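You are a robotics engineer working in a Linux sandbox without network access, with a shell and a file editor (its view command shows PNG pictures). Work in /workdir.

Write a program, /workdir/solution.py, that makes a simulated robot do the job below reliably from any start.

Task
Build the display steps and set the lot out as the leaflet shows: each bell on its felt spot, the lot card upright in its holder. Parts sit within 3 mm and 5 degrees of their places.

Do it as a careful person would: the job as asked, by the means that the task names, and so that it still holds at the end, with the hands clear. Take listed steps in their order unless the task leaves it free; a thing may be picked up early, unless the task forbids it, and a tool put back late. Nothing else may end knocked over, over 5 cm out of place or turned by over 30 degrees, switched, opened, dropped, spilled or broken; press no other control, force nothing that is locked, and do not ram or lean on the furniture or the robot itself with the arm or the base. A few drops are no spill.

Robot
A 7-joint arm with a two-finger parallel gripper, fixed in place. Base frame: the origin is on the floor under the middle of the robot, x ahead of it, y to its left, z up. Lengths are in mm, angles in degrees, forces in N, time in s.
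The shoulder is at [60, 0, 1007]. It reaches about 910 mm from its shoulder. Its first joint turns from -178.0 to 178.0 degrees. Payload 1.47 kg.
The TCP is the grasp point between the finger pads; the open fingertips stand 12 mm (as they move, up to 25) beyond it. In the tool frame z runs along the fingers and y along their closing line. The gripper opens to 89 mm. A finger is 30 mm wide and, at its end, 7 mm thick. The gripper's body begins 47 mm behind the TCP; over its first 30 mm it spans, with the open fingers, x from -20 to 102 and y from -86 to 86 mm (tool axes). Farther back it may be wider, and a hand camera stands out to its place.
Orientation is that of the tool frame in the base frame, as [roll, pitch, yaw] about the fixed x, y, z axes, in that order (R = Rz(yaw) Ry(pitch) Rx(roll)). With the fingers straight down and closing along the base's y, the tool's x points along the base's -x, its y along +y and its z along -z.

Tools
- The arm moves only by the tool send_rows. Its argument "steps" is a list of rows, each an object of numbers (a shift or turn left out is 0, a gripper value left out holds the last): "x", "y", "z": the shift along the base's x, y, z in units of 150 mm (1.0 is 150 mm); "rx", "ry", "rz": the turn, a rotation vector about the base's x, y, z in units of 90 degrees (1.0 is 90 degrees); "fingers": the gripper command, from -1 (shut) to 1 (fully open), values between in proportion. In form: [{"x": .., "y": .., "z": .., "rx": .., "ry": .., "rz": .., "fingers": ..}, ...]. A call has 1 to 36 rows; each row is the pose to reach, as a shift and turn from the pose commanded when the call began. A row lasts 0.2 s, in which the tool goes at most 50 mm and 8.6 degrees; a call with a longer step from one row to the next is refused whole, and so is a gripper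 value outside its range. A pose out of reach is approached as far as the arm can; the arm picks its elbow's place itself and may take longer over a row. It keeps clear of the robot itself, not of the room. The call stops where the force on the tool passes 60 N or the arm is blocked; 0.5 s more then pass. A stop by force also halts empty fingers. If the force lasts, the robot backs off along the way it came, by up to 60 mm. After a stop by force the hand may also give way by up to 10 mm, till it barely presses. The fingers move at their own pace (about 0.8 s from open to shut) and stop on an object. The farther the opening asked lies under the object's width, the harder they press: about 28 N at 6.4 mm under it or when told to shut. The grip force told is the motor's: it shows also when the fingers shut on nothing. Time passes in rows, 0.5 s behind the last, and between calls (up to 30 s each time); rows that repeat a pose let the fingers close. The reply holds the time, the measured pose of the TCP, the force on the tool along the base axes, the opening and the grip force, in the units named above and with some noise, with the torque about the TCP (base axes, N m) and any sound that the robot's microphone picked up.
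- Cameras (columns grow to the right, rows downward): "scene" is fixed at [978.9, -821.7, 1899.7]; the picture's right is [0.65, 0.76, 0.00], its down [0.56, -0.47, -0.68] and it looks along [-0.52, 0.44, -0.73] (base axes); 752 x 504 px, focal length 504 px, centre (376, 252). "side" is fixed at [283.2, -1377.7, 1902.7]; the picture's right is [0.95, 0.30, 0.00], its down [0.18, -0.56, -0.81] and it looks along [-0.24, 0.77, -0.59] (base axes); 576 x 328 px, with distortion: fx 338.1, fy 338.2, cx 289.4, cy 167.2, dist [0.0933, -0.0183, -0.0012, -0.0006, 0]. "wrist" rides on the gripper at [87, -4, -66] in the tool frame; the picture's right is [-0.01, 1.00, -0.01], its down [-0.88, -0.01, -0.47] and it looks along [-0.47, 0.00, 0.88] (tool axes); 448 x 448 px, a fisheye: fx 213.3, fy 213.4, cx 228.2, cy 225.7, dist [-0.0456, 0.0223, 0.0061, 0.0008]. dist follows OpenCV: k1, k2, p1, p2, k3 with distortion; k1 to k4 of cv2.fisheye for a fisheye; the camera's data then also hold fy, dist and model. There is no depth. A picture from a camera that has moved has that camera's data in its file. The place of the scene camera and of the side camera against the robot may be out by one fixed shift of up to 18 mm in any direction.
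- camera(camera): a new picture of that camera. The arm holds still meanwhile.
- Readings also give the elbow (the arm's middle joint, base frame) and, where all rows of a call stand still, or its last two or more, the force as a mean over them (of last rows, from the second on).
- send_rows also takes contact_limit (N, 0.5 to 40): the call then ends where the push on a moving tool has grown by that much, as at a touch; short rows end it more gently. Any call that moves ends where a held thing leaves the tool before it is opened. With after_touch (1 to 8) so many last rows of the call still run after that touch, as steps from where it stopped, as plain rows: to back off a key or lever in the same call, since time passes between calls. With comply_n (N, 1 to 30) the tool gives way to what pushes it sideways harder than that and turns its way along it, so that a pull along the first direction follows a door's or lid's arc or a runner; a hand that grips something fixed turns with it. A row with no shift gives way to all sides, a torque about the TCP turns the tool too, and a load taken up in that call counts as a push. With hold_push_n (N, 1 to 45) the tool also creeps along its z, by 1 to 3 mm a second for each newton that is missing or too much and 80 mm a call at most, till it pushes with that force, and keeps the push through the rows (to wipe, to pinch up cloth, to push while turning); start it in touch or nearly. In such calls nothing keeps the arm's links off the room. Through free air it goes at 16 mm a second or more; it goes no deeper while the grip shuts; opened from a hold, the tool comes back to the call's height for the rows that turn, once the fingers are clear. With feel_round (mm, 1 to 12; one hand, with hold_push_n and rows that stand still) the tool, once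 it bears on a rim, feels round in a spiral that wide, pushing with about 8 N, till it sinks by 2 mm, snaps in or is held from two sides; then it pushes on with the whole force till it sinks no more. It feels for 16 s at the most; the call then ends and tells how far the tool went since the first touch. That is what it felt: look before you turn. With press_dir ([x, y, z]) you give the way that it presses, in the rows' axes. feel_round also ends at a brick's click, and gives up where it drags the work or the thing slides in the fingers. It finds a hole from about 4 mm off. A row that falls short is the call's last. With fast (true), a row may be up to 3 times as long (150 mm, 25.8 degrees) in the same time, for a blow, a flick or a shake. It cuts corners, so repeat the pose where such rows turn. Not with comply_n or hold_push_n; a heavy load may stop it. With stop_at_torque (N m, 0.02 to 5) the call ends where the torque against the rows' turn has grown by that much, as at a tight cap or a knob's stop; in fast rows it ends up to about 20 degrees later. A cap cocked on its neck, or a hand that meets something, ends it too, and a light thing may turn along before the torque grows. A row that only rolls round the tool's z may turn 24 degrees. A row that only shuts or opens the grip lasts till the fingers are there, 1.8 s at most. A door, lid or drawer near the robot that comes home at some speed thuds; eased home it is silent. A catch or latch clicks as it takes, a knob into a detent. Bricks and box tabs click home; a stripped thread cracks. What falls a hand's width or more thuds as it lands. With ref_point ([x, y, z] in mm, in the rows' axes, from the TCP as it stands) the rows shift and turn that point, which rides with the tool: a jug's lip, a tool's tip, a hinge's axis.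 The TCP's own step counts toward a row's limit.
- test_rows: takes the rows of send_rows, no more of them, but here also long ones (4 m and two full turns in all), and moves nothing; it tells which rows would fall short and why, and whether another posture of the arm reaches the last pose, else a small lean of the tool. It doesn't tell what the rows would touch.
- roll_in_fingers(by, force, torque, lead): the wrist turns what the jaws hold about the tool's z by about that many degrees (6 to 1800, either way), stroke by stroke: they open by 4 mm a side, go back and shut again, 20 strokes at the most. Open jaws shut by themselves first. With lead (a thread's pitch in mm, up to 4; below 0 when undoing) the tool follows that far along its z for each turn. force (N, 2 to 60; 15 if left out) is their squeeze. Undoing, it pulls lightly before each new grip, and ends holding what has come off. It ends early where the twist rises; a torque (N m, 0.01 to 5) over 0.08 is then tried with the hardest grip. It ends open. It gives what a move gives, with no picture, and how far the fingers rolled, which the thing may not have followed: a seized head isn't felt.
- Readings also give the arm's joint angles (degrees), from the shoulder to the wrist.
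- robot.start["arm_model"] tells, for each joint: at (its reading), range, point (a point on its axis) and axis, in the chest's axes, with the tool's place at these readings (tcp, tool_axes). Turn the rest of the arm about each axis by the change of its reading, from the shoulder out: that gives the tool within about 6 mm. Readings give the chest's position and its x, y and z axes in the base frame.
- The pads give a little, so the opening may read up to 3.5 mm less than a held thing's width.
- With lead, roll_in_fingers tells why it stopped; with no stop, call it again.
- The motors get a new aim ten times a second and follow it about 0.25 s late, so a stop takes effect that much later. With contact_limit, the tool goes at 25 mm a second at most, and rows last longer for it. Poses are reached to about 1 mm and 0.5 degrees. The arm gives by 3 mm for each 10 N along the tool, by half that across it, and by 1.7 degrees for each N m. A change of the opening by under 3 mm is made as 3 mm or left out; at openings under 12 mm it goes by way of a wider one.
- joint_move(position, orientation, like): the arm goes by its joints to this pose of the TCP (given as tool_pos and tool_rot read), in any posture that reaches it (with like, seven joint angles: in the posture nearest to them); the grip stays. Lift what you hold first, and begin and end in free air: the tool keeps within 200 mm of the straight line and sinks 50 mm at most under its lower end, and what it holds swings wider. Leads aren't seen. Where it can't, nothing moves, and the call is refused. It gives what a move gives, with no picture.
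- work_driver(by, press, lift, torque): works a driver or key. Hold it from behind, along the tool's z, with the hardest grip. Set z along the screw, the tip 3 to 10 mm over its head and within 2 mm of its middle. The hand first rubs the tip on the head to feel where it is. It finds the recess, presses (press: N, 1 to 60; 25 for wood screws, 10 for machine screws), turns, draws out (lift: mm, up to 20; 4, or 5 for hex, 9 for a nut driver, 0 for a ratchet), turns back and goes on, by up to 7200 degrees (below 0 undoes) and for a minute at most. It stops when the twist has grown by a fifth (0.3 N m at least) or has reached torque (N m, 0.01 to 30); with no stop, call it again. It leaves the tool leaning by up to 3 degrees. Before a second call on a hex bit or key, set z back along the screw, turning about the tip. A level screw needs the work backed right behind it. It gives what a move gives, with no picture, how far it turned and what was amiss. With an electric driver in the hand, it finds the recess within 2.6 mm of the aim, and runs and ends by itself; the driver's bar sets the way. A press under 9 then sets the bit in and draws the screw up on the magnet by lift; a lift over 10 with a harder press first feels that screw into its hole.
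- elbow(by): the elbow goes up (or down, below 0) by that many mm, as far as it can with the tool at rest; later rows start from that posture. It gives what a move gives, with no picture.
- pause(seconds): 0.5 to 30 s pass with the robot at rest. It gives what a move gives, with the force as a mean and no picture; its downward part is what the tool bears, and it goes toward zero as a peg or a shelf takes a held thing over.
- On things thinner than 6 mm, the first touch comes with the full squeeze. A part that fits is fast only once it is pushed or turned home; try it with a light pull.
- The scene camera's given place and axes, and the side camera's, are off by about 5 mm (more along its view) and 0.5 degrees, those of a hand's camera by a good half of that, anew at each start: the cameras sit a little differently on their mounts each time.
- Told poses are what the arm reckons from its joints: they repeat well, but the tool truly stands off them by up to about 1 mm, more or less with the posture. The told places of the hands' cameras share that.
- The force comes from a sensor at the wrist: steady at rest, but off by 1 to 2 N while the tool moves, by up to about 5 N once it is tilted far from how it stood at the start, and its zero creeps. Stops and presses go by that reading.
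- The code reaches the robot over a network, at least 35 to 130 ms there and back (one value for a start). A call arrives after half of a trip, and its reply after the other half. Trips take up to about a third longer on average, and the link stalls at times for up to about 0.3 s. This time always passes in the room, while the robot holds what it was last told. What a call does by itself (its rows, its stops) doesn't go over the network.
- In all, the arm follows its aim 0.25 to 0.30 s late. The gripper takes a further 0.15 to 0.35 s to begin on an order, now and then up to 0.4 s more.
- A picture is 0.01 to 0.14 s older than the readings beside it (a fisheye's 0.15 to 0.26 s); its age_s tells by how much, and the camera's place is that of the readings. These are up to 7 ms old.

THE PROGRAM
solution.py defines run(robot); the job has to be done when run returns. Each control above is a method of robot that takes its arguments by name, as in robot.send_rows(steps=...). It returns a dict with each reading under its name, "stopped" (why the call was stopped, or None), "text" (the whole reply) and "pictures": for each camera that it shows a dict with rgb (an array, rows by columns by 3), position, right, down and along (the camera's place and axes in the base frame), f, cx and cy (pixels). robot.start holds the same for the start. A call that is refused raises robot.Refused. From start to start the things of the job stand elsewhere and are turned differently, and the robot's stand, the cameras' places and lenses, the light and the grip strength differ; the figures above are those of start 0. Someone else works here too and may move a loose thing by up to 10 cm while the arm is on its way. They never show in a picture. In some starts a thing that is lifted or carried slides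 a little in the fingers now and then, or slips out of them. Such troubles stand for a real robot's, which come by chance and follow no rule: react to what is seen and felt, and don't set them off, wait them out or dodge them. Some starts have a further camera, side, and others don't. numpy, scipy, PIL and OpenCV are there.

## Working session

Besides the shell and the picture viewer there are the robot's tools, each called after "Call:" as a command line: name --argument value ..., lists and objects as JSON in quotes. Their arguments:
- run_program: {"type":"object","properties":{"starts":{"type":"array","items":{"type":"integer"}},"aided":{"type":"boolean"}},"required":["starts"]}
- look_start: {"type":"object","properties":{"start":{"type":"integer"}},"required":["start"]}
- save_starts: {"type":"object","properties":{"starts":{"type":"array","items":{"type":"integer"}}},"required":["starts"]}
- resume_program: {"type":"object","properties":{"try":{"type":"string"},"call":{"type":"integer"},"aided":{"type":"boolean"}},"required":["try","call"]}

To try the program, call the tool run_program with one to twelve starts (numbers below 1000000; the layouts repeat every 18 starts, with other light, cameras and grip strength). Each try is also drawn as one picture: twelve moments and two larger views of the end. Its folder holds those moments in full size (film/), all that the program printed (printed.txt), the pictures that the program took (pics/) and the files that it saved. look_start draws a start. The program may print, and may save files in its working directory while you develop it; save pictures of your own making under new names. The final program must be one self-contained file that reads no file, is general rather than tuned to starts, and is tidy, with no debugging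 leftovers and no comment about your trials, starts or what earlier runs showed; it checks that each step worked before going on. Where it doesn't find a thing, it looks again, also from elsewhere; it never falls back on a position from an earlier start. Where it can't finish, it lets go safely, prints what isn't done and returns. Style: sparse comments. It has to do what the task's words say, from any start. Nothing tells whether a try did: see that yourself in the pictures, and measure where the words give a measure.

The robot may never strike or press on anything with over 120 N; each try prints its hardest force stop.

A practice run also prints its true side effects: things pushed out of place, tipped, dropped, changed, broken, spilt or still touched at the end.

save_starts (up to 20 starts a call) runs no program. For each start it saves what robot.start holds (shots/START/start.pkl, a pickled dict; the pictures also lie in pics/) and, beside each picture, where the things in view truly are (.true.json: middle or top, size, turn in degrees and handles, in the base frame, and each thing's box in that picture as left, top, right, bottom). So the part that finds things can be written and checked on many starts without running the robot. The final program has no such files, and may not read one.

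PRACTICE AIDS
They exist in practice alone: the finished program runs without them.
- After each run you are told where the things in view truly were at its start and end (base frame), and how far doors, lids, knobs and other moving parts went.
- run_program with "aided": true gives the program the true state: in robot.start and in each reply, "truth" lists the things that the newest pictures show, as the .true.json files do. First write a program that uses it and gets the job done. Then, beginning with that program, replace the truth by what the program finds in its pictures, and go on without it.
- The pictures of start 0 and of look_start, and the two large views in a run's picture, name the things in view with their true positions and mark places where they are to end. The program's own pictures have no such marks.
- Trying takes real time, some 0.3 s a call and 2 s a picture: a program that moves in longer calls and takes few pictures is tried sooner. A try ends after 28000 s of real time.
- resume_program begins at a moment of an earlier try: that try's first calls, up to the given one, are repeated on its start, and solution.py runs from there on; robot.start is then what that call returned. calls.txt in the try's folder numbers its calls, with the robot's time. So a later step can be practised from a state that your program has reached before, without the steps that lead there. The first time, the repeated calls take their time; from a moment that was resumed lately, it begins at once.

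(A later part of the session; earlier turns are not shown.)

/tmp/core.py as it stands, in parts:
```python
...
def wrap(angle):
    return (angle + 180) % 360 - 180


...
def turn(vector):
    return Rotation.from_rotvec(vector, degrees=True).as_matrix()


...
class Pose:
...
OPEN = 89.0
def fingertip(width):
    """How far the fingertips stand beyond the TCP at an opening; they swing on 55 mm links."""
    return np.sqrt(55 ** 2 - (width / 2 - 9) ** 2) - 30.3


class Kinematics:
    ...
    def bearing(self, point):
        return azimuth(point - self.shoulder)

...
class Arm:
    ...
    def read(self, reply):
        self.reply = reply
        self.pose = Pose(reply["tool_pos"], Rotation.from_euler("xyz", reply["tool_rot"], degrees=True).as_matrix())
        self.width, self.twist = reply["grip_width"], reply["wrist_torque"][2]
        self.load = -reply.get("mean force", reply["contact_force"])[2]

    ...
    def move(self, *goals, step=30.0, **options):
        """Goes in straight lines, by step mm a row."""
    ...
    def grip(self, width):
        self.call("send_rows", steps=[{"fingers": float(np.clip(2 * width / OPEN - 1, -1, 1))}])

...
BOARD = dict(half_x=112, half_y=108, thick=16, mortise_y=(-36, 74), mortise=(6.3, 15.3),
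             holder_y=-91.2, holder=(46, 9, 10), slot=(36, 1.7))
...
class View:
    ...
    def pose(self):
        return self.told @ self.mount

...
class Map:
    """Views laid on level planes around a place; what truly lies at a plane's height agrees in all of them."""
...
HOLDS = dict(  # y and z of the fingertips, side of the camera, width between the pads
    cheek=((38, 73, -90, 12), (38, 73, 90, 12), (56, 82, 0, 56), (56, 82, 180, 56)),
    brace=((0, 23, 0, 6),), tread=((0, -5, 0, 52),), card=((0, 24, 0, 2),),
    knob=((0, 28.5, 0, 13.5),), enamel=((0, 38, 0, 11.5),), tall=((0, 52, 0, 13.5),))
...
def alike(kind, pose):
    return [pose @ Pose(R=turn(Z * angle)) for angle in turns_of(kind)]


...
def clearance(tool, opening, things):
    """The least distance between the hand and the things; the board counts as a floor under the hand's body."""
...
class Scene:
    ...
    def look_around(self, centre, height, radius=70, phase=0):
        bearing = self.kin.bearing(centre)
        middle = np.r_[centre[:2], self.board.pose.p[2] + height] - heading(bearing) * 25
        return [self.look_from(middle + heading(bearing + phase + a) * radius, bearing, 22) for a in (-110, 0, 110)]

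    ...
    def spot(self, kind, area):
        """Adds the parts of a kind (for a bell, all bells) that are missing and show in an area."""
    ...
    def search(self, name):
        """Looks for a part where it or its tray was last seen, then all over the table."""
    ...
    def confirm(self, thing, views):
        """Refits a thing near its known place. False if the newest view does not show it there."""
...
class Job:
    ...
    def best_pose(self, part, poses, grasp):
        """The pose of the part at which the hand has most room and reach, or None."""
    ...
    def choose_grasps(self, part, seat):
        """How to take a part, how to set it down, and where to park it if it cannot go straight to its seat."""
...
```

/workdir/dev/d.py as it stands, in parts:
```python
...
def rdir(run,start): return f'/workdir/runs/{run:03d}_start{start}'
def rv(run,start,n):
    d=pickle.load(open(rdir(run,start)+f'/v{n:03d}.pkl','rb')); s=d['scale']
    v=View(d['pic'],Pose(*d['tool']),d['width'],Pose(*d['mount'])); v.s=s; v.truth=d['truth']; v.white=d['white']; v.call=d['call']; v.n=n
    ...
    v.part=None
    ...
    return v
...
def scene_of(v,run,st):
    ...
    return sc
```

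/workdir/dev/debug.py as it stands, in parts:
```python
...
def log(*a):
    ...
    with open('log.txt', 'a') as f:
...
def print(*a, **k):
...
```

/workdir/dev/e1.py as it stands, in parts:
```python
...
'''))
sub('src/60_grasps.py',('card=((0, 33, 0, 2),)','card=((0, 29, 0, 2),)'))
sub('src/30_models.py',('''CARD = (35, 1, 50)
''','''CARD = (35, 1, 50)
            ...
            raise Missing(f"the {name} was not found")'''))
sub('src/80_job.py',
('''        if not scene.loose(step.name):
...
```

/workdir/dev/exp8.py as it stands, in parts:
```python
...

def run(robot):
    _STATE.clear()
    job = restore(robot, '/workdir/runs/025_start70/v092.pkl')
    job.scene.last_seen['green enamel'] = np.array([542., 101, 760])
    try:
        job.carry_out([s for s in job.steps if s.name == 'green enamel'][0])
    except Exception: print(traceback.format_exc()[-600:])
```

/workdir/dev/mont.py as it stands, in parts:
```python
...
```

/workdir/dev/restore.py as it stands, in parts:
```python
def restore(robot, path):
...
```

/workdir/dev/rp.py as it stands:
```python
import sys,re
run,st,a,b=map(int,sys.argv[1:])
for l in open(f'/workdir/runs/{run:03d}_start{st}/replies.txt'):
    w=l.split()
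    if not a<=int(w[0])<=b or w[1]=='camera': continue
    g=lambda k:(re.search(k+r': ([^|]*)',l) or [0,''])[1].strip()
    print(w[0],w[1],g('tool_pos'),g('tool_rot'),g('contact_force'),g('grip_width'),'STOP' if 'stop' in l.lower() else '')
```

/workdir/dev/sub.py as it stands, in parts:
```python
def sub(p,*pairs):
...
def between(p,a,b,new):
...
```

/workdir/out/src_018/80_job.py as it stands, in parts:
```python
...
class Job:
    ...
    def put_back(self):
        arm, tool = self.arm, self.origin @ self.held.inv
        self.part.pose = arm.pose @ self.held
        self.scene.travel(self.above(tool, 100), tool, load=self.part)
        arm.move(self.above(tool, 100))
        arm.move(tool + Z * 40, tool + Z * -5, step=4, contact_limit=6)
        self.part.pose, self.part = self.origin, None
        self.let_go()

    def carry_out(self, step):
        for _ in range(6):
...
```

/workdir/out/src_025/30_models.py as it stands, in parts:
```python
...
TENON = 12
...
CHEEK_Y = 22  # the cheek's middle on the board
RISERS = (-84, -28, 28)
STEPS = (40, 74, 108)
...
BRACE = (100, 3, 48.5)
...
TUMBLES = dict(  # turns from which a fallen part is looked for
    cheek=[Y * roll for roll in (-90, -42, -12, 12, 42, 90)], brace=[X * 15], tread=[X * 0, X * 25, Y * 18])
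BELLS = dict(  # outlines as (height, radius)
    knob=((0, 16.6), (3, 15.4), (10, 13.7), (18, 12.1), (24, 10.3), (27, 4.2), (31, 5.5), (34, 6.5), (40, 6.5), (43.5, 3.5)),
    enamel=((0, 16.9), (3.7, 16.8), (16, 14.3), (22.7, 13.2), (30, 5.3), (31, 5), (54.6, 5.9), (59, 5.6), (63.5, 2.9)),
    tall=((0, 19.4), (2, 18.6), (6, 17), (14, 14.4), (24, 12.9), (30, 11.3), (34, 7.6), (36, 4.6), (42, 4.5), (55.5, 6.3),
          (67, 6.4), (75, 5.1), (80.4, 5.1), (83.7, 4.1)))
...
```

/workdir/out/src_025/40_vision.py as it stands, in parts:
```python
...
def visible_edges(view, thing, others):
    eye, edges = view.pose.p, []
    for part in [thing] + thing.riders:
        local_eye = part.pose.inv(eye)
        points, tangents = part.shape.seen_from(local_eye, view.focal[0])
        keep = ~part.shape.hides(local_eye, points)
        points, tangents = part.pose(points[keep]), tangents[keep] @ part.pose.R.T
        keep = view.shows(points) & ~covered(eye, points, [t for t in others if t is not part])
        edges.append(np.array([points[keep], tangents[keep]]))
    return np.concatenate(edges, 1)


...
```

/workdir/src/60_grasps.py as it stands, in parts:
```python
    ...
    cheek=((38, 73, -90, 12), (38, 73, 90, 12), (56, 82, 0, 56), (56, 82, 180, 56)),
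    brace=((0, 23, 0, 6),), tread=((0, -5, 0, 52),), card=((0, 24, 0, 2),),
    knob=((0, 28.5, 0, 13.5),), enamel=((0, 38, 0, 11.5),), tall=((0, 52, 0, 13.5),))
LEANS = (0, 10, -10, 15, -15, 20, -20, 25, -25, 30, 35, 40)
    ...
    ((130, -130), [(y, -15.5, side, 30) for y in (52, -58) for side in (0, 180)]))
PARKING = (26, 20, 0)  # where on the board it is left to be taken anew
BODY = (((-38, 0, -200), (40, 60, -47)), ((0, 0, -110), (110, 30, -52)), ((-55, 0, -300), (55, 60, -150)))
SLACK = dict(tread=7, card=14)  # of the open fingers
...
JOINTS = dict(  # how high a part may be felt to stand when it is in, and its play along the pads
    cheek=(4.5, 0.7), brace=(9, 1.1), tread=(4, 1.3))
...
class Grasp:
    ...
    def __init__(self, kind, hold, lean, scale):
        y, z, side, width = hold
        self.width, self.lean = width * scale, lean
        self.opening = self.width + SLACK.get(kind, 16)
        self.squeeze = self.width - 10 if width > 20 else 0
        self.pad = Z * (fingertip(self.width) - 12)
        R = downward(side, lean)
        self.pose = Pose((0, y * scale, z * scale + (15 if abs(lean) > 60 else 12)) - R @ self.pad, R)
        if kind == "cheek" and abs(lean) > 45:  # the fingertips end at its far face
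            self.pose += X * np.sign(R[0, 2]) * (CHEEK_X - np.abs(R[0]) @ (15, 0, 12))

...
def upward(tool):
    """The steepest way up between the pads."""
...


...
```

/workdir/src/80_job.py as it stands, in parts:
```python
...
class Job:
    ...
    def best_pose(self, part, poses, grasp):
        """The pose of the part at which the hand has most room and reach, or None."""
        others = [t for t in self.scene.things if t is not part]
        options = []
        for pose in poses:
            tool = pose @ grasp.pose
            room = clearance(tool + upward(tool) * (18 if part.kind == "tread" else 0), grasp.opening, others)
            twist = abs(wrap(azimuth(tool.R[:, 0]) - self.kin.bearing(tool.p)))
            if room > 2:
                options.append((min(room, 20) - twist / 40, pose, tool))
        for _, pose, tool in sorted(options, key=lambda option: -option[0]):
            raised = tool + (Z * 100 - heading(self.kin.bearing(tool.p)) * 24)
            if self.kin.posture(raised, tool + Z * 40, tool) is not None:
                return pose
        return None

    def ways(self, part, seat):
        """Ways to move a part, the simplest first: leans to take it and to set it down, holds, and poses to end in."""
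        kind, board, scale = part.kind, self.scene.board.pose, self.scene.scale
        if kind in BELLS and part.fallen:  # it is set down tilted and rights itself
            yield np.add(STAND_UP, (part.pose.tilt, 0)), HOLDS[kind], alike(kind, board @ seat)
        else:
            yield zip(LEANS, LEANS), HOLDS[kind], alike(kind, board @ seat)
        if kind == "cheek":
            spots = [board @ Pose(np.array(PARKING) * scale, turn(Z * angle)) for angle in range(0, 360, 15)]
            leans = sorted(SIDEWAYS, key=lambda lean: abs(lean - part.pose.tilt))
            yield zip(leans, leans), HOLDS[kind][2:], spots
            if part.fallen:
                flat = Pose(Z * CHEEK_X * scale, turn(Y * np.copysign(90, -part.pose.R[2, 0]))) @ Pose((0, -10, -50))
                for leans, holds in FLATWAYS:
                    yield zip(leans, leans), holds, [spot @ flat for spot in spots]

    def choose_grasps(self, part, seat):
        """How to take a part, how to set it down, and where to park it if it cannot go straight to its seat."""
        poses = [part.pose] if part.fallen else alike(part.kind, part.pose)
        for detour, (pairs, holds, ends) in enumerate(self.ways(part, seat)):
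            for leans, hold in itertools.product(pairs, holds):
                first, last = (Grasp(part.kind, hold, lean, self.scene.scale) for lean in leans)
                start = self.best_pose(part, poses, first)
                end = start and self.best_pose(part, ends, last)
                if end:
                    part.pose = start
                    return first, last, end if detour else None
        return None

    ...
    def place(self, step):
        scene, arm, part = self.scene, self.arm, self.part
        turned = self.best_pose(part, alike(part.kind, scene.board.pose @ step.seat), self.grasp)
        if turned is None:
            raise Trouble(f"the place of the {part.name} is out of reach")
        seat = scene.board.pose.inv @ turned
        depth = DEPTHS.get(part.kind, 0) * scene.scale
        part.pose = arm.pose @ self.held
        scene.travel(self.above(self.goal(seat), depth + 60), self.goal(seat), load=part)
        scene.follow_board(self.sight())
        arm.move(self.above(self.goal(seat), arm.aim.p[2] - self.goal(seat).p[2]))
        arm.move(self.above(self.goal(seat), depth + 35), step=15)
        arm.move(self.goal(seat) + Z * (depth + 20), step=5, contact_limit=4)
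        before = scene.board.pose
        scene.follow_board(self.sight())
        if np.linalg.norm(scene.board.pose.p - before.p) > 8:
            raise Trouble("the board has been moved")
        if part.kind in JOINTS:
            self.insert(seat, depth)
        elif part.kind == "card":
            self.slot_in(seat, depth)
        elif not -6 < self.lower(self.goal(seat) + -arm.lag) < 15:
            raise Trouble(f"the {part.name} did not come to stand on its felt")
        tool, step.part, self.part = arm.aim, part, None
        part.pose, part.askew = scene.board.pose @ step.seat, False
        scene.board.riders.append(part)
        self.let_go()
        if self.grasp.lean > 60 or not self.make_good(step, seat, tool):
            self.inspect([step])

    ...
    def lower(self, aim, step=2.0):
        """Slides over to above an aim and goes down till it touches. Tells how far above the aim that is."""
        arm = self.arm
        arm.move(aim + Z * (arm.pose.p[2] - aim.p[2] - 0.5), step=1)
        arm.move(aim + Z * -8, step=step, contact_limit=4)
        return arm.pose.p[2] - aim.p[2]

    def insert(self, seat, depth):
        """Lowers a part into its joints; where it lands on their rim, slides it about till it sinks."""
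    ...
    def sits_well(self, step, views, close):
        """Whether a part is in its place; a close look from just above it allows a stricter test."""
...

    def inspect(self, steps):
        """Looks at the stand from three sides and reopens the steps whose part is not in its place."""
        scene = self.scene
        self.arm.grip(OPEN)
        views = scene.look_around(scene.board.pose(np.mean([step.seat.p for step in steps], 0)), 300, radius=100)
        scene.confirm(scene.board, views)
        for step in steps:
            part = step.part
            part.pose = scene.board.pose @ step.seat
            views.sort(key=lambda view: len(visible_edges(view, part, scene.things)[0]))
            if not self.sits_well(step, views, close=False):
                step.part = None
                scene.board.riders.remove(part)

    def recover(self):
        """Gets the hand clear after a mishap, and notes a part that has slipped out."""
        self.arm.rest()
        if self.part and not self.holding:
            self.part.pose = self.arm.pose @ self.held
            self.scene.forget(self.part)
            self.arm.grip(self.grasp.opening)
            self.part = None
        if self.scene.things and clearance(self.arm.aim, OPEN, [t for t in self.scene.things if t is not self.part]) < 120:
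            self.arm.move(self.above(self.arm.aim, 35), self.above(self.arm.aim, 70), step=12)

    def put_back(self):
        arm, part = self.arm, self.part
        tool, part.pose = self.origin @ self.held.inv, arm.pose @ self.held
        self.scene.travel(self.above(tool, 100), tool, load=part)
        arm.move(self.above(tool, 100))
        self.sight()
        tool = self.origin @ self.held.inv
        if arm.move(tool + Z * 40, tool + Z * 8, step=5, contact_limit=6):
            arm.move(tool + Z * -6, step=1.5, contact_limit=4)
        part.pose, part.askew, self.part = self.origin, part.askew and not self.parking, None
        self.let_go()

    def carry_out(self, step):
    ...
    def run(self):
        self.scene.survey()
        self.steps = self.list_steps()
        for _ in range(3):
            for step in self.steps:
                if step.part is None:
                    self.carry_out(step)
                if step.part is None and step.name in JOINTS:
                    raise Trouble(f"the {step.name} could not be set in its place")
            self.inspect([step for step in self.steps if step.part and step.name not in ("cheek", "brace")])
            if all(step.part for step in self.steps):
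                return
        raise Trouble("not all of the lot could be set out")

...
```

View /workdir/out/a.png

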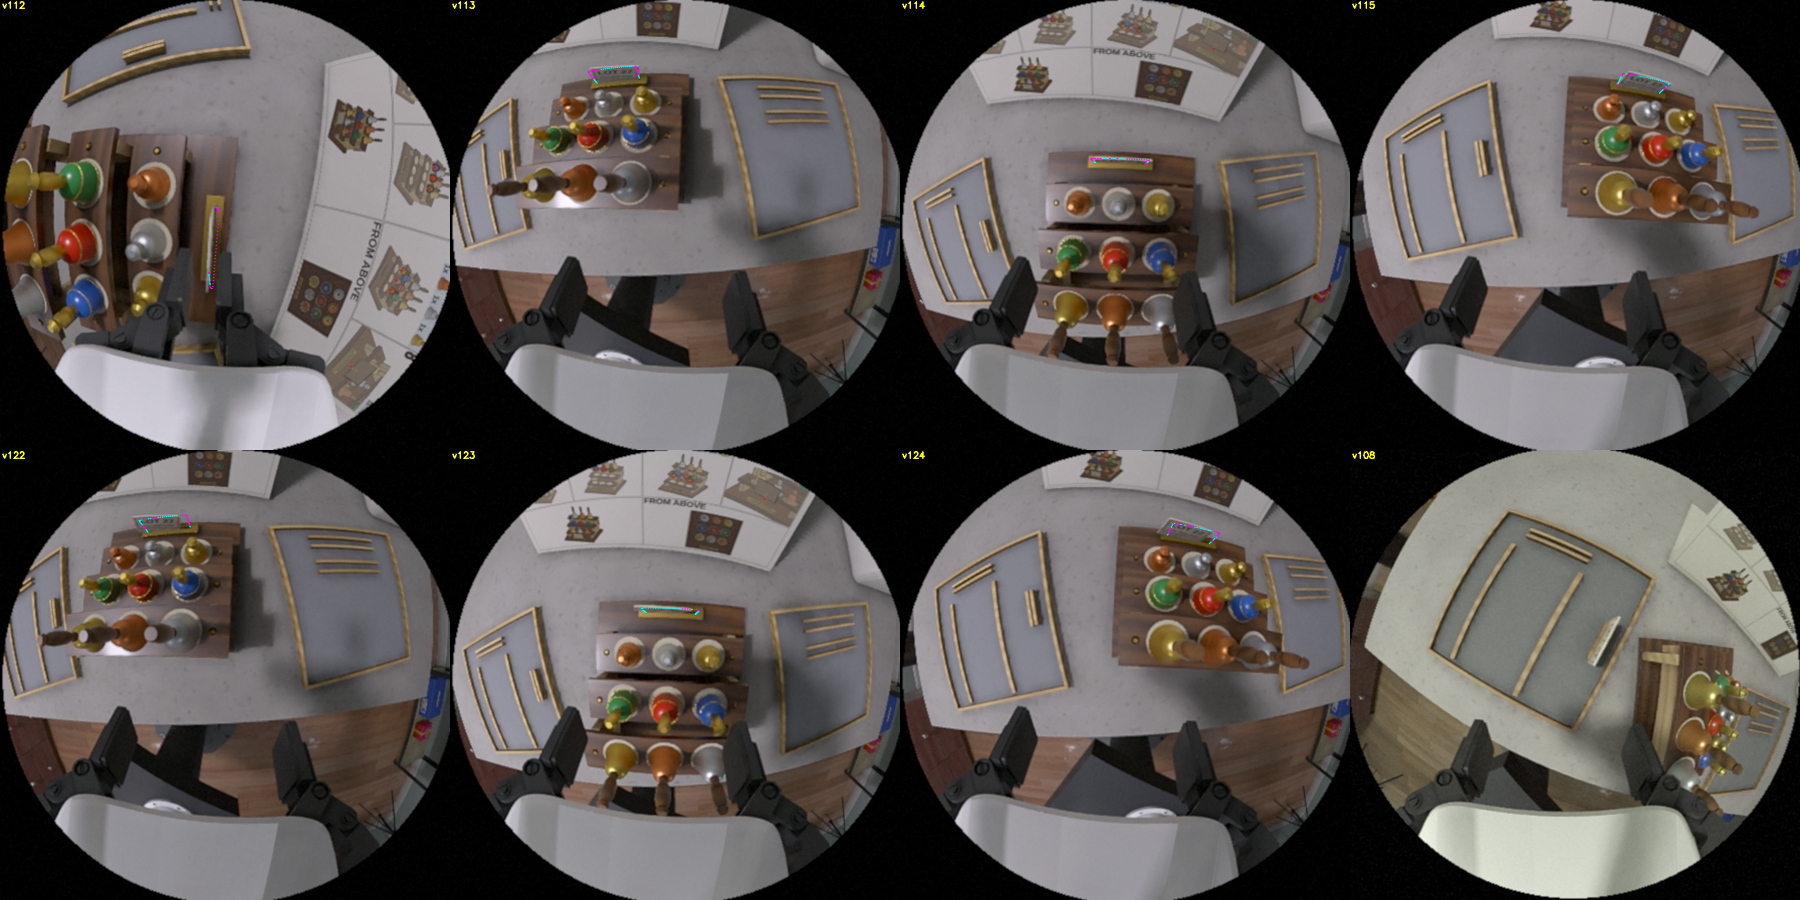

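```bash
cd /workdir && python3 dev/rp.py 28 77 661 672 | cut -c1-200; for r in 21 25; do python3 dev/rep.py $r 0 | grep -o "ca[0-9a-z]*" | tr '\n' ' '; done; cat > dev/t52.py <<'E'
from d import *
import sys,re
def job_of(v,run,st):
    j=Job.__new__(Job); j.scene=scene_of(v,run,st); j.kin=j.scene.kin; return j
for f in sorted(_g.glob('/workdir/runs/02[158]_*/log.txt')):
    run,st=map(int,re.findall(r'(\d+)_start(\d+)',f)[0])
    m=re.search(r'spot v(\d+) card card [\d.]+ \[(.*?)\]',open(f).read())
    if not m: continue
    n=int(m.group(1)); v=rv(run,st,n+1); j=job_of(v,run,st)
    cards=[t for t in v.things if t.kind=='card']
    if not cards:
        vs=[rv(run,st,k) for k in (n-2,n-1,n)]; j.scene.last_seen={}
        j.scene.spot('card',Map(vs,np.array(m.group(2).split(),float),120,1.5)); cards=[t for t in j.scene.things if t.kind=='card']
    c=cards[0]; seat=Pose(np.array((0,BOARD['holder_y'],0))*v.s); out=[]
    for z in (24,29,35):
        HOLDS['card']=((0,z,0,2),); r=j.choose_grasps(c,seat)
        oth=[t for t in j.scene.things if t is not c]
        out.append(r and (r[0].lean,round(clearance(c.pose@r[0].pose,r[0].opening,oth),1),round(clearance(j.best_pose(c,alike('card',j.scene.board.pose@seat),r[0])@r[0].pose,r[0].opening,oth),1)))
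    print(st,st%18,*[o and tuple(map(float,o)) for o in out])
E
cd dev; echo; python3 t52.py
```

```text
661 send_rows [558.1, 289.0, 836.5] [-177.8, -14.9, 121.6] [-0.1, -0.5, 0.4] 16.3 
662 send_rows [556.9, 288.6, 804.1] [-177.7, -14.9, 121.5] [-0.3, -0.4, -0.2] 16.3 
663 send_rows [557.2, 288.7, 796.1] [-177.8, -14.9, 121.5] [0.0, -0.5, 0.0] 16.3 
664 send_rows [557.5, 288.9, 796.1] [-177.9, -14.9, 121.6] [1.1, 0.4, 0.1] 1.9 
665 pause [557.5, 288.9, 796.1] [-177.9, -14.9, 121.6] [1.3, 0.4, 0.0] 1.9 
666 pause [557.5, 288.9, 796.1] [-177.9, -14.9, 121.6] [1.2, 0.3, 0.0] 1.9 
668 send_rows [557.3, 288.7, 816.4] [-177.9, -14.8, 121.6] [1.6, 1.3, 0.2] 1.9 
669 send_rows [560.8, 290.3, 896.5] [-177.8, -14.8, 121.6] [-0.1, 0.0, -0.4] 1.9 
670 send_rows [560.4, 290.8, 1015.4] [-177.7, -14.8, 121.6] [0.2, -0.3, -0.3] 1.9 
671 joint_move [554.4, 292.7, 1017.1] [179.5, -14.8, 122.7] [-0.1, -0.2, 0.3] 1.9 
672 pause [554.4, 293.0, 1016.6] [179.8, -14.8, 122.5] [-0.1, 0.1, 0.1] 1.9 
ca5 card ca6 ca9 ca7 ca6 card ca7 ca6 ca5 ca0 ca7 ca6 ca0 card ca7n ca6 card ca10 card ca9 ca8 ca5 card ca9 ca8 ca8 Traceback (most recent call last):
  File "/workdir/dev/t52.py", line 5, in <module>
    for f in sorted(_g.glob('/workdir/runs/02[158]_*/log.txt')):
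                    ^^
NameError: name '_g' is not defined
```

```bash
cd /workdir && python3 dev/rp.py 28 77 673 710 | cut -c1-120; sed -n 265,282p runs/028_start77/log.txt | cut -c1-100; cd dev; sed -i 's/_g.glob/glob.glob/; s/import sys,re/import sys,re,glob/' t52.py; python3 t52.py
```

```text
674 send_rows [551.7, 292.0, 1015.8] [179.9, -14.8, 122.4] [0.1, 0.0, 0.4] 1.9 
675 send_rows [553.0, 291.7, 841.4] [179.8, -14.8, 122.4] [0.4, 0.3, 0.5] 1.9 
676 send_rows [552.6, 291.9, 826.0] [179.9, -14.8, 122.4] [-0.1, -0.2, 0.1] 1.9 STOP
677 pause [552.7, 291.9, 826.1] [179.8, -14.8, 122.4] [-0.1, -0.4, 0.4] 1.9 
679 send_rows [553.5, 287.1, 831.1] [179.6, -29.1, 122.6] [0.1, -0.3, 0.6] 1.9 
680 send_rows [553.1, 287.3, 830.8] [179.6, -29.0, 122.6] [0.0, 0.2, 0.3] 1.9 
681 send_rows [553.6, 287.4, 830.2] [179.6, -29.0, 122.6] [0.3, 0.0, 0.9] 1.9 STOP
682 send_rows [553.7, 287.2, 830.2] [179.6, -29.2, 122.7] [-0.3, 1.0, 2.8] 1.9 
683 send_rows [554.1, 287.3, 830.2] [179.6, -29.1, 122.6] [-0.2, 0.3, 1.6] 1.9 STOP
684 send_rows [555.0, 287.7, 830.2] [179.8, -29.1, 122.5] [-1.5, -0.3, 3.4] 1.9 
685 send_rows [555.3, 287.8, 830.2] [179.7, -29.0, 122.5] [-0.4, -0.3, 1.6] 1.9 STOP
686 send_rows [554.5, 287.9, 830.1] [179.7, -28.6, 122.5] [-0.1, 0.6, 2.2] 1.9 
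687 send_rows [554.5, 287.7, 830.1] [179.8, -28.6, 122.5] [-0.1, 0.2, 1.4] 1.9 STOP
688 send_rows [555.8, 288.0, 830.1] [179.9, -29.0, 122.5] [-1.4, -0.3, 3.3] 1.9 
689 send_rows [556.3, 288.2, 830.1] [179.8, -29.0, 122.5] [-0.5, 0.5, 1.4] 1.9 STOP
690 send_rows [556.3, 288.2, 830.1] [179.8, -29.0, 122.5] [-0.9, -0.1, 3.1] 1.9 
691 send_rows [555.7, 287.8, 830.1] [179.7, -29.0, 122.5] [0.2, -0.3, 1.2] 1.9 STOP
692 send_rows [556.7, 289.3, 830.0] [179.9, -29.0, 122.4] [-0.4, -0.6, 3.1] 1.9 
693 send_rows [557.1, 289.6, 830.0] [179.8, -29.0, 122.5] [-0.1, -0.4, 1.1] 1.9 STOP
694 send_rows [556.4, 289.2, 830.0] [179.6, -29.0, 122.6] [-0.1, -0.2, 2.5] 1.9 
695 send_rows [556.4, 289.2, 830.1] [179.7, -29.0, 122.5] [-0.1, 0.1, 1.2] 1.9 STOP
696 send_rows [557.3, 289.7, 830.0] [179.9, -29.1, 122.5] [-1.5, -0.4, 2.5] 1.9 
697 send_rows [557.8, 290.0, 829.5] [180.0, -28.6, 122.0] [0.1, 0.0, 0.9] 1.9 STOP
698 send_rows [557.1, 288.8, 829.5] [179.8, -29.1, 122.5] [-0.5, 0.2, 0.6] 1.9 
699 send_rows [557.4, 288.4, 820.4] [179.8, -29.1, 122.5] [-0.1, 0.2, 1.0] 1.9 STOP
700 send_rows [557.3, 288.4, 821.3] [179.8, -29.1, 122.5] [-0.2, 0.0, 0.2] 1.9 
701 send_rows [558.3, 287.5, 821.4] [180.0, -29.2, 122.5] [-0.4, -0.7, 0.3] 1.9 STOP
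702 send_rows [557.4, 288.5, 821.5] [179.5, -28.4, 122.8] [-1.0, -1.7, 0.2] 1.9 
703 send_rows [556.0, 291.0, 820.8] [179.6, -24.7, 122.4] [-0.5, -1.3, -0.7] 1.9 STOP
704 send_rows [555.0, 291.6, 821.0] [179.5, -24.9, 122.5] [-0.1, -0.3, 0.3] 1.9 STOP
705 send_rows [556.1, 291.6, 820.9] [179.4, -24.8, 122.6] [-0.5, -0.1, 0.0] 6.0 
706 pause [556.1, 291.6, 821.0] [179.4, -24.8, 122.6] [-0.4, -0.2, 0.2] 6.0 
707 send_rows [556.1, 291.6, 821.0] [179.4, -24.8, 122.6] [-0.4, -0.2, 0.1] 16.1 
708 send_rows [555.5, 291.3, 880.8] [179.4, -24.8, 122.6] [-0.3, -0.2, -0.2] 16.1 
709 pause [555.4, 291.4, 880.7] [179.4, -24.8, 122.6] [-0.5, -0.3, 0.2] 16.1 
 883.3 c673   held v119 card 0.47 [-0.   0.2  0. ] [-0.  0.  0.] w 1.90 lag [-0.23  0.27] 
 883.3 c673   confirm v119 board True 0.62 [-2.08 -0.85 -0.01] 0.04
 889.4 c676 touch card [ 0.  -0.1 -0.1] 
 890.5 c678   held v120 card 0.32 [0.  0.4 0. ] [-0.  0. -0.] w 1.90 lag [0.1 0. ] 
 890.5 c678   confirm v120 board True 0.55 [ 0.96  0.16 -0.09] -0.05
 894.8 c681 touch card [ 0.4  0.7 35.8] 
 897.0 c683 touch card [-0.4 -0.2 35.8] 
 899.4 c685 touch card [ 0.4  0.1 35.8] 
 901.6 c687 touch card [-0.8 -0.3 35.7] 
 904.0 c689 touch card [ 0.6 -0.1 35.7] 
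 906.1 c691 touch card [-0.4 -0.7 35.7] 
 908.6 c693 touch card [ 0.5  0.8 35.6] 
 910.6 c695 touch card [-0.6  0.1 35.7] 
 913.1 c697 touch card [ 0.4  0.7 35.1] 
 916.6 c699 touch card [-0.4 -1.2 26. ] 
 918.9 c701 touch card [-7.1 11.8 -0.5] 
 922.4 c704 touch card [-1.   0.6 10.1] 
 928.8 c710   confirm v121 board True 0.59 [ 0.38  0.4  -0.02] 0.07
46 10 (10.0, 67.9, 2.3) (0.0, 80.3, 6.8) (0.0, 86.1, 12.1)
47 11 (15.0, 22.4, 2.2) (0.0, 22.4, 5.8) (0.0, 22.4, 11.8)
48 12 (0.0, 75.3, 2.9) (0.0, 80.1, 7.6) (0.0, 85.9, 11.7)
49 13 (10.0, 67.9, 2.0) (0.0, 80.3, 6.6) (0.0, 86.2, 11.7)
50 14 (0.0, 50.7, 2.1) (0.0, 52.4, 7.0) (0.0, 54.9, 10.9)
51 15 (0.0, 8.0, 3.5) (0.0, 8.0, 8.3) (0.0, 8.0, 11.1)
52 16 (0.0, 75.2, 4.7) (0.0, 79.8, 8.4) (0.0, 85.4, 11.4)
53 17 (0.0, 75.3, 3.5) (0.0, 80.0, 8.3) (0.0, 85.7, 11.8)
54 0 (0.0, 75.4, 2.2) (0.0, 80.2, 7.1) (0.0, 86.0, 11.1)
55 1 (0.0, 75.3, 3.6) (0.0, 80.0, 8.1) (0.0, 85.7, 10.8)
58 4 None (25.0, 3.9, 3.0) (15.0, 2.2, 11.3)
59 5 (15.0, 63.6, 2.2) (0.0, 73.0, 6.0) (0.0, 73.0, 12.0)
60 6 (0.0, 60.5, 4.2) (0.0, 60.5, 7.7) (0.0, 60.9, 10.7)
63 9 (0.0, 75.2, 4.8) (0.0, 77.3, 6.9) (0.0, 77.5, 10.4)
66 12 (0.0, 75.3, 3.0) (0.0, 80.1, 7.8) (0.0, 85.8, 11.5)
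67 13 (10.0, 67.9, 2.0) (0.0, 80.3, 6.5) (0.0, 86.2, 11.9)
68 14 (10.0, 48.1, 2.1) (0.0, 52.9, 6.9) (0.0, 54.7, 11.0)
69 15 (0.0, 8.0, 3.5) (0.0, 8.0, 7.8) (0.0, 8.0, 10.5)
70 16 (0.0, 75.2, 4.8) (0.0, 79.8, 7.3) (0.0, 85.4, 10.7)
71 17 (0.0, 75.3, 3.7) (0.0, 80.0, 8.4) (0.0, 85.6, 11.5)
72 0 (0.0, 75.4, 2.1) (0.0, 80.3, 6.9) (0.0, 86.1, 12.0)
73 1 (0.0, 75.3, 3.5) (0.0, 80.0, 8.2) (0.0, 85.7, 10.9)
74 2 (0.0, 49.1, 3.0) (0.0, 52.7, 7.8) (0.0, 57.3, 10.7)
75 3 (0.0, 75.2, 4.9) (0.0, 79.8, 7.4) (0.0, 85.3, 10.8)
76 4 None (-20.0, 2.3, 5.9) (15.0, 2.6, 11.9)
77 5 (15.0, 63.6, 2.2) (0.0, 73.4, 6.1) (0.0, 73.4, 11.6)
79 7 (0.0, 22.2, 4.9) (0.0, 22.2, 7.7) (0.0, 22.2, 11.0)
80 8 None (0.0, 21.5, 5.7) (0.0, 21.5, 11.7)
81 9 (0.0, 75.2, 4.9) (0.0, 77.7, 7.3) (0.0, 77.9, 10.7)
```

```bash
cd /workdir && grep -n "brace" runs/028_start78/log.txt | head -14 | cut -c1-140; python3 dev/rp.py 28 78 129 139 | cut -c1-120; grep -h "pick brace" runs/028_*/log.txt | cut -c14-; grep "nickel tall" runs/028_start72/log.txt | grep -v confirm | cut -c1-110 | sed -n 3,12p; python3 dev/mont.py 28 78 33 34 35 36 37 38
```

```text
37: 196.2 c122 spot v29 brace brace 0.81 [179. 654. 738.] 0
38: 204.1 c126   confirm v30 brace True 0.92 [0.77 0.37 0.01] -0.12
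39: 206.7 c129   confirm v31 brace True 0.89 [-0.44  0.1   0.01] -0.00
40: 214.8 c136 pick brace w -0.01 lean 0 side 0 [-0.6  0.1 -0.2]
42: 217.8 c138 PRINT Setting the brace: the part slipped out of the fingers.
43: 232.3 c151 spot v35 brace
44: 247.3 c160 spot v38 brace brace 0.67 [262. 507. 734.] 11*
45: 258.1 c165   confirm v39 brace True 0.84 [13.13  3.47 30.89] -2.31
46: 260.5 c168   confirm v40 brace True 0.89 [ -5.26  -2.34 -17.02] 1.97
47: 270.6 c175 PRINT Setting the brace: the fingers missed the brace.
48: 284.9 c188 spot v43 brace
49: 299.6 c197 spot v46 brace brace 0.70 [189. 653. 726.] 19*
50: 310.2 c202   confirm v47 brace True 0.68 [-14.35   2.12  23.78] 10.84
51: 313.8 c205   confirm v48 brace False 0.41 [0. 0. 0.] 0.00
130 send_rows [179.5, 654.5, 824.8] [179.9, 0.2, 146.6] [-0.5, 0.1, 0.1] 22.0 
131 send_rows [178.9, 654.4, 792.3] [179.9, 0.3, 146.5] [-0.6, 0.2, 0.2] 22.0 
132 send_rows [179.1, 653.9, 783.8] [179.9, 0.3, 146.5] [-0.4, -0.1, 0.2] 22.0 
133 send_rows [179.6, 654.9, 784.1] [179.9, 0.2, 146.5] [-0.4, 0.0, 0.4] 5.6 
134 pause [179.6, 654.9, 784.1] [179.9, 0.2, 146.5] [-0.4, 0.0, 0.4] 5.6 
135 pause [179.6, 654.9, 784.1] [179.9, 0.2, 146.5] [-0.5, -0.1, 0.3] 5.6 
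137 send_rows [179.6, 654.1, 804.1] [179.9, 0.2, 146.5] [-0.2, 0.1, -0.4] 5.6 
138 send_rows [179.4, 654.0, 885.2] [179.9, 0.2, 146.5] [-0.3, 0.1, 0.2] 0.0 STOP
139 pause [179.5, 654.1, 885.2] [179.9, 0.2, 146.5] [-0.4, 0.0, 0.0] 0.0 
ick brace w 0.16 lean 0 side 0 [0.3 0.2 0.5]
ick brace w 0.01 lean 0 side 0 [ 0.2 -0.1 -0.5]
ick brace w -0.23 lean 0 side 0 [-0.5 -0.5  0.3]
ick brace w -0.04 lean 0 side 0 [ 0.3  0.3 -0.3]
ick brace w -0.21 lean 0 side 0 [-0.4  0.3 -0.1]
ick brace w 0.07 lean 0 side 0 [ 0.5 -0.6  0.2]
ick brace w -0.01 lean 0 side 0 [-0.6  0.1 -0.2]
ick brace w 0.06 lean 0 side 0 [-0.2 -0.1  0.1]
ick brace w 0.12 lean 0 side 0 [ 0.1 -0.2  0.1]
ick brace w -0.04 lean 0 side 0 [-0.   0.1  0.5]
 399.3 c284 pick nickel tall w 0.17 lean 0 side 0 [-0.3 -0.  -0.2]
 405.8 c290   held v60 nickel tall 0.70 [ 0. -0. -0.] [-0. -0.  0.] w 12.70 lag [-0.15  0.4 ] 
 409.6 c293 touch nickel tall [ 0.2 -0.4  0.1] free
 410.8 c295   held v61 nickel tall 0.70 [-0.  0. -0.] [-0. -0.  0.] w 12.70 lag [ 0.17 -0.37] 
 415.7 c297 touch nickel tall [0.5 0.2 1.5] free
 415.7 c297 PRINT Setting the nickel tall: the nickel tall did not come to stand on its felt.
 420.8 c302   held v62 nickel tall 0.70 [-0.  0. -0.] [-0. -0.  0.] w 12.70 lag [ 0.43 -0.26] 
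 424.7 c305 touch nickel tall [ 0.2 -0.5  0.4] free
 425.8 c307   held v63 nickel tall 0.70 [ 0.  0. -0.] [-0. -0.  0.] w 12.70 lag [ 0.16 -0.5 ] 
 430.8 c309 touch nickel tall [ 0.6 -0.1  1.8] free
107
```

View /workdir/out/a.png

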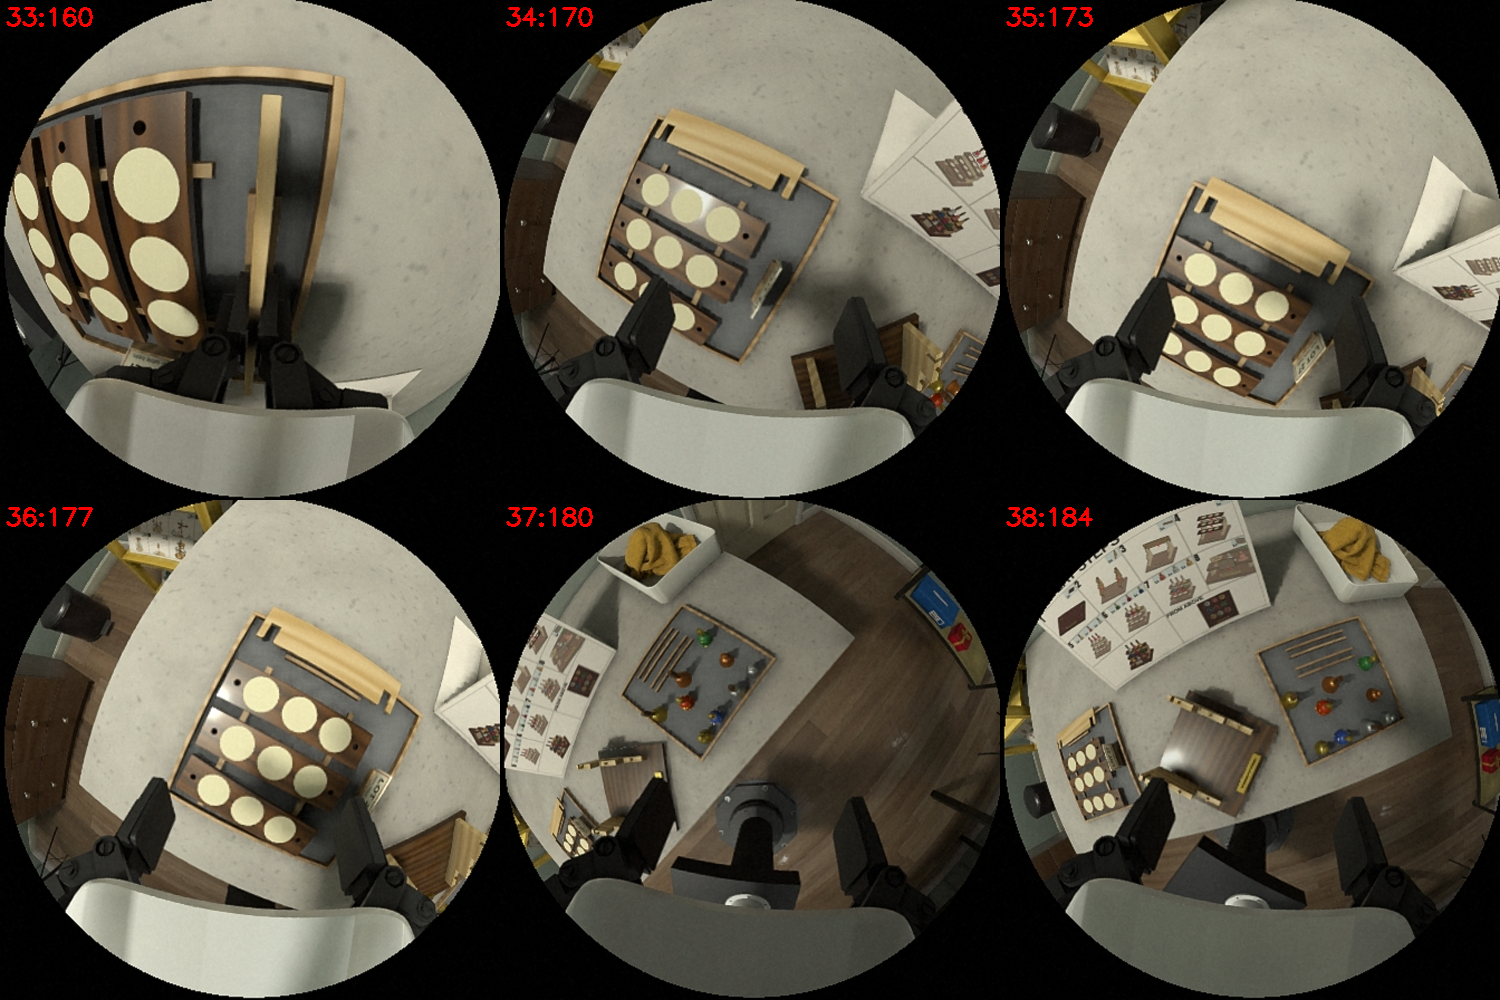

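```bash
cd /workdir && python3 - <<'E'
import sys; sys.path.insert(0,'dev')
from sub import *
sub('src/30_models.py',("brace=[X * 15], tread=[X * 0, X * 25, Y * 18])","brace=[X * 15, X * 70, X * 90, X * 110],\n    tread=[X * 0, X * 25, Y * 18])"))
sub('src/40_vision.py',("    for part in [thing] + thing.riders:\n","    for part in [thing] + [rider for rider in thing.riders if rider.kind in JOINTS]:\n"))
sub('src/60_grasps.py',
 ("brace=((0, 23, 0, 6),), tread=((0, -5, 0, 52),), card=((0, 24, 0, 2),),","brace=((0, 26, 0, 6),), tread=((0, -5, 0, 52),), card=((0, 29, 0, 2), (0, 34, 0, 2), (0, 39, 0, 2)),"),
 ("PARKING = (26, 20, 0)  # where on the board it is left to be taken anew\n",
  "PARKING = (26, 20, 0)  # where on the board it is left to be taken anew\n"
  "EDGEWAYS = ((0, -6, 0, BRACE[2]), (0, -6, 180, BRACE[2]))  # holds for a brace that lies flat\n"
  "EASEL = [  # its poses against the top step of the cheeks, from where it can be taken by its faces\n"
  "    Pose((11.4, CHEEK_Y + RISERS[2], STEPS[2] - TENON), turn(X * -tilt)) @ Pose((0, -BRACE[1], -18.5 / np.sin(np.radians(tilt))))\n"
  "    for tilt in (30, 37, 44)]\n"),
 ("""        if kind == "cheek" and abs(lean) > 45:""","""        if hold in EDGEWAYS:
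            self.pose = Pose(Z * self.width / 2, turn(X * 90)) @ self.pose
        if kind == "cheek" and abs(lean) > 45:"""))
sub('src/80_job.py',
 ("""            yield zip(LEANS, LEANS), HOLDS[kind], alike(kind, board @ seat)
""","""            yield zip(LEANS, LEANS), HOLDS[kind], alike(kind, board @ seat)
        if kind == "brace" and part.fallen:
            yield zip(LEANS[:5], LEANS), EDGEWAYS, [board @ Pose(pose.p * scale, pose.R) for pose in EASEL]
"""),
 ("poses = [part.pose] if part.fallen else alike(part.kind, part.pose)","poses = [part.pose] if part.fallen and part.kind in BELLS else alike(part.kind, part.pose)"),
 ("elif not -6 < self.lower(","elif not -9 < self.lower("),
 ("arm.move(aim + Z * -8, step=step, contact_limit=4)","arm.move(aim + Z * -11, step=step, contact_limit=4)"),
 ("        part.pose, part.askew, self.part = self.origin, part.askew and not self.parking, None\n",
  "        part.pose, self.part = self.origin, None\n        if self.parking:\n            part.askew = part.kind == \"brace\"\n"),
 ("""step.part and step.name not in ("cheek", "brace")""","step.part and step.name not in JOINTS"))
between('src/80_job.py',"    def inspect(self, steps):","    def recover(",
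'''    def inspect(self, steps):
        """Looks at the stand from three sides, then closer at what seems amiss, and reopens those steps."""
        for step in self.amiss(steps, 300, 0):
            if self.amiss([step], 220, 180):
                self.scene.board.riders.remove(step.part)
                step.part = None

    def amiss(self, steps, height, phase):
        scene, found = self.scene, []
        self.arm.grip(OPEN)
        views = scene.look_around(scene.board.pose(np.mean([step.seat.p for step in steps], 0)), height, height / 3, phase)
        scene.confirm(scene.board, views)
        for step in steps:
            step.part.pose = scene.board.pose @ step.seat
            views.sort(key=lambda view: len(visible_edges(view, step.part, scene.things)[0]))
            if not self.sits_well(step, views, close=False):
                found.append(step)
        return found

''')
E
cat > dev/t53.py <<'E'
from d import *
import glob,re
for st in list(range(46,56))+[58,59,60,63,74,75,79,80]:
    run=21 if st<56 else 25 if st<72 else 28
    L=open(rdir(run,st)+'/log.txt').read(); n=int(re.search(r'spot v(\d+) brace brace',L).group(1))
    v=rv(run,st,n+1); j=Job.__new__(Job); j.scene=scene_of(v,run,st); j.kin=j.scene.kin
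    b=[t for t in v.things if t.kind=='brace'][0]; p0=b.pose; out=[]
    for sg in (1,-1):
        b.pose=p0@Pose((0,0,12),turn(X*90*sg)); b.askew=True
        r=j.choose_grasps(b,Pose(np.array((0,94,47.5))*v.s))
        out.append(r and r[2] and (r[0].lean,round(r[2].tilt)))
    b.pose=v.board.pose@Pose(EASEL[0].p*v.s,EASEL[0].R); r=j.choose_grasps(b,Pose(np.array((0,94,47.5))*v.s))
    print(st%18,round(wrap(v.board.pose.yaw-90-j.kin.bearing(v.board.pose.p))),out,r and r[0].lean)
E
cd dev; python3 t53.py
```

```text
10 91 [(0, 30), None] 0
11 -156 [(-10, 30), None] 0
12 122 [(0, 30), None] 0
13 96 [(15, 44), None] 0
14 16 [(0, 37), None] 0
15 -32 [(0, 44), None] 0
16 109 [(0, 30), None] 0
17 34 [(10, 30), None] 0
0 97 [(0, 30), None] 0
1 -168 [(0, 30), None] 10
4 -50 [(0, 44), None] 0
5 2 [(0, 30), None] 0
6 -123 [(0, 30), None] 0
9 -60 [(0, 44), None] 0
2 55 [(0, 30), None] 0
3 130 [(0, 30), None] 0
7 -87 [(0, 30), None] 0
8 -73 [(0, 44), None] 0
```

```bash
cd /workdir && python3 - <<'E'
import sys; sys.path.insert(0,'dev')
from sub import *
sub('src/60_grasps.py',("        self.pad = Z * (fingertip(self.width) - 12)\n","        self.feel = 18 if kind == \"tread\" or hold in EDGEWAYS else 0  # this last stretch is found by touch\n        self.pad = Z * (fingertip(self.width) - 12)\n"))
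sub('src/80_job.py',("""upward(tool) * (18 if part.kind == "tread" else 0), grasp""","upward(tool) * grasp.feel, grasp"))
open('dev/exp9.py','w').write(open('dev/restore.py').read()+'''
def run(robot):
    _STATE.clear()
    job = restore(robot, '/workdir/runs/028_start78/v033.pkl')
    job.scene.last_seen['brace'] = np.array([179., 654, 800])
    try:
        job.carry_out([s for s in job.steps if s.name == 'brace'][0])
        job.carry_out([s for s in job.steps if s.name == 'tread'][0])
    except Exception: print(traceback.format_exc()[-600:])
''')
E
./build.sh dev/exp9.py; (cd dev; python3 t53.py | cut -d' ' -f3- | tr '\n' ';'); sed -n 137,146p runs/028_start78/calls.txt | cut -c1-100
```

```text
[(0, 30), (0, 30)] 0;[(-10, 30), (0, 30)] 0;[(0, 30), (0, 30)] 0;[(15, 44), (0, 30)] 0;[(0, 37), (0, 37)] 0;[(0, 44), (0, 44)] 0;[(0, 30), (0, 30)] 0;[(10, 30), (0, 30)] 0;[(0, 30), (0, 30)] 0;[(0, 30), (0, 30)] 10;[(0, 44), (0, 44)] 0;[(0, 30), (0, 30)] 0;[(0, 30), (0, 30)] 0;[(0, 44), (0, 44)] 0;[(0, 30), (0, 30)] 0;[(0, 30), (0, 30)] 0;[(0, 30), (0, 30)] 0;[(0, 44), (0, 44)] 0;137 215.9 s send_rows
138 217.8 s send_rows
139 218.8 s pause
140 220.1 s send_rows
141 221.9 s send_rows
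142 223.5 s send_rows
143 225.6 s joint_move
144 226.7 s pause
145 226.8 s camera
146 228.0 s joint_move
```

Call:
resume_program --try "028_start78" --call 142

```text
start 78: the program ran to its end; ended at 386 s after 114 calls; force stops 0; side effects: none; picture: runs/029_start78/film.png
truly, at the start (base frame, mm): display board middle [373.0, 304.0, 745.0], turned 11.0 degrees; stepped cheek middle [672.0, 220.0, 794.0], turned -121.0 degrees; stepped cheek middle [695.0, 259.0, 794.0], turned -121.0 degrees; slotted brace middle [179.0, 654.0, 761.0], turned 147.0 degrees; display tread middle [70.0, 497.0, 750.0], turned 142.0 degrees; display tread middle [108.0, 555.0, 750.0], turned 147.0 degrees; display tread middle [141.0, 608.0, 750.0], turned 147.0 degrees; brass knob bell middle [517.0, 126.0, 759.0], turned -140.0 degrees; nickel knob bell middle [660.0, 39.0, 759.0], turned 3.0 degrees; copper knob bell middle [681.0, 95.0, 759.0], turned -119.0 degrees; blue enamel bell middle [560.0, 104.0, 768.0], turned 63.0 degrees; red enamel bell middle [587.0, 171.0, 768.0], turned -92.0 degrees; green enamel bell middle [729.0, 148.0, 768.0], turned -94.0 degrees; tall nickel bell middle [614.0, 68.0, 778.0], turned 68.0 degrees; tall copper bell middle [637.0, 186.0, 778.0], turned -153.0 degrees; tall brass bell middle [558.0, 236.0, 778.0], turned -128.0 degrees
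truly, at the end (base frame, mm): display board middle [373.0, 304.0, 745.0], turned 11.0 degrees; stepped cheek middle [292.0, 309.0, 792.0], turned 10.0 degrees; stepped cheek middle [447.0, 338.0, 792.0], turned 11.0 degrees; slotted brace middle [357.0, 390.0, 814.0], turned -169.0 degrees; display tread middle [379.0, 273.0, 778.0], turned 11.0 degrees; display tread middle [110.0, 559.0, 750.0], turned 147.0 degrees; display tread middle [143.0, 612.0, 750.0], turned 147.0 degrees; brass knob bell middle [517.0, 126.0, 759.0], turned -140.0 degrees; nickel knob bell middle [660.0, 39.0, 759.0], turned 3.0 degrees; copper knob bell middle [681.0, 95.0, 759.0], turned -119.0 degrees; blue enamel bell middle [560.0, 104.0, 768.0], turned 63.0 degrees; red enamel bell middle [587.0, 171.0, 768.0], turned -92.0 degrees; green enamel bell middle [729.0, 148.0, 768.0], turned -94.0 degrees; tall nickel bell middle [614.0, 68.0, 778.0], turned 68.0 degrees; tall copper bell middle [636.0, 186.0, 778.0], turned -153.0 degrees; tall brass bell middle [558.0, 236.0, 778.0], turned -128.0 degrees
```

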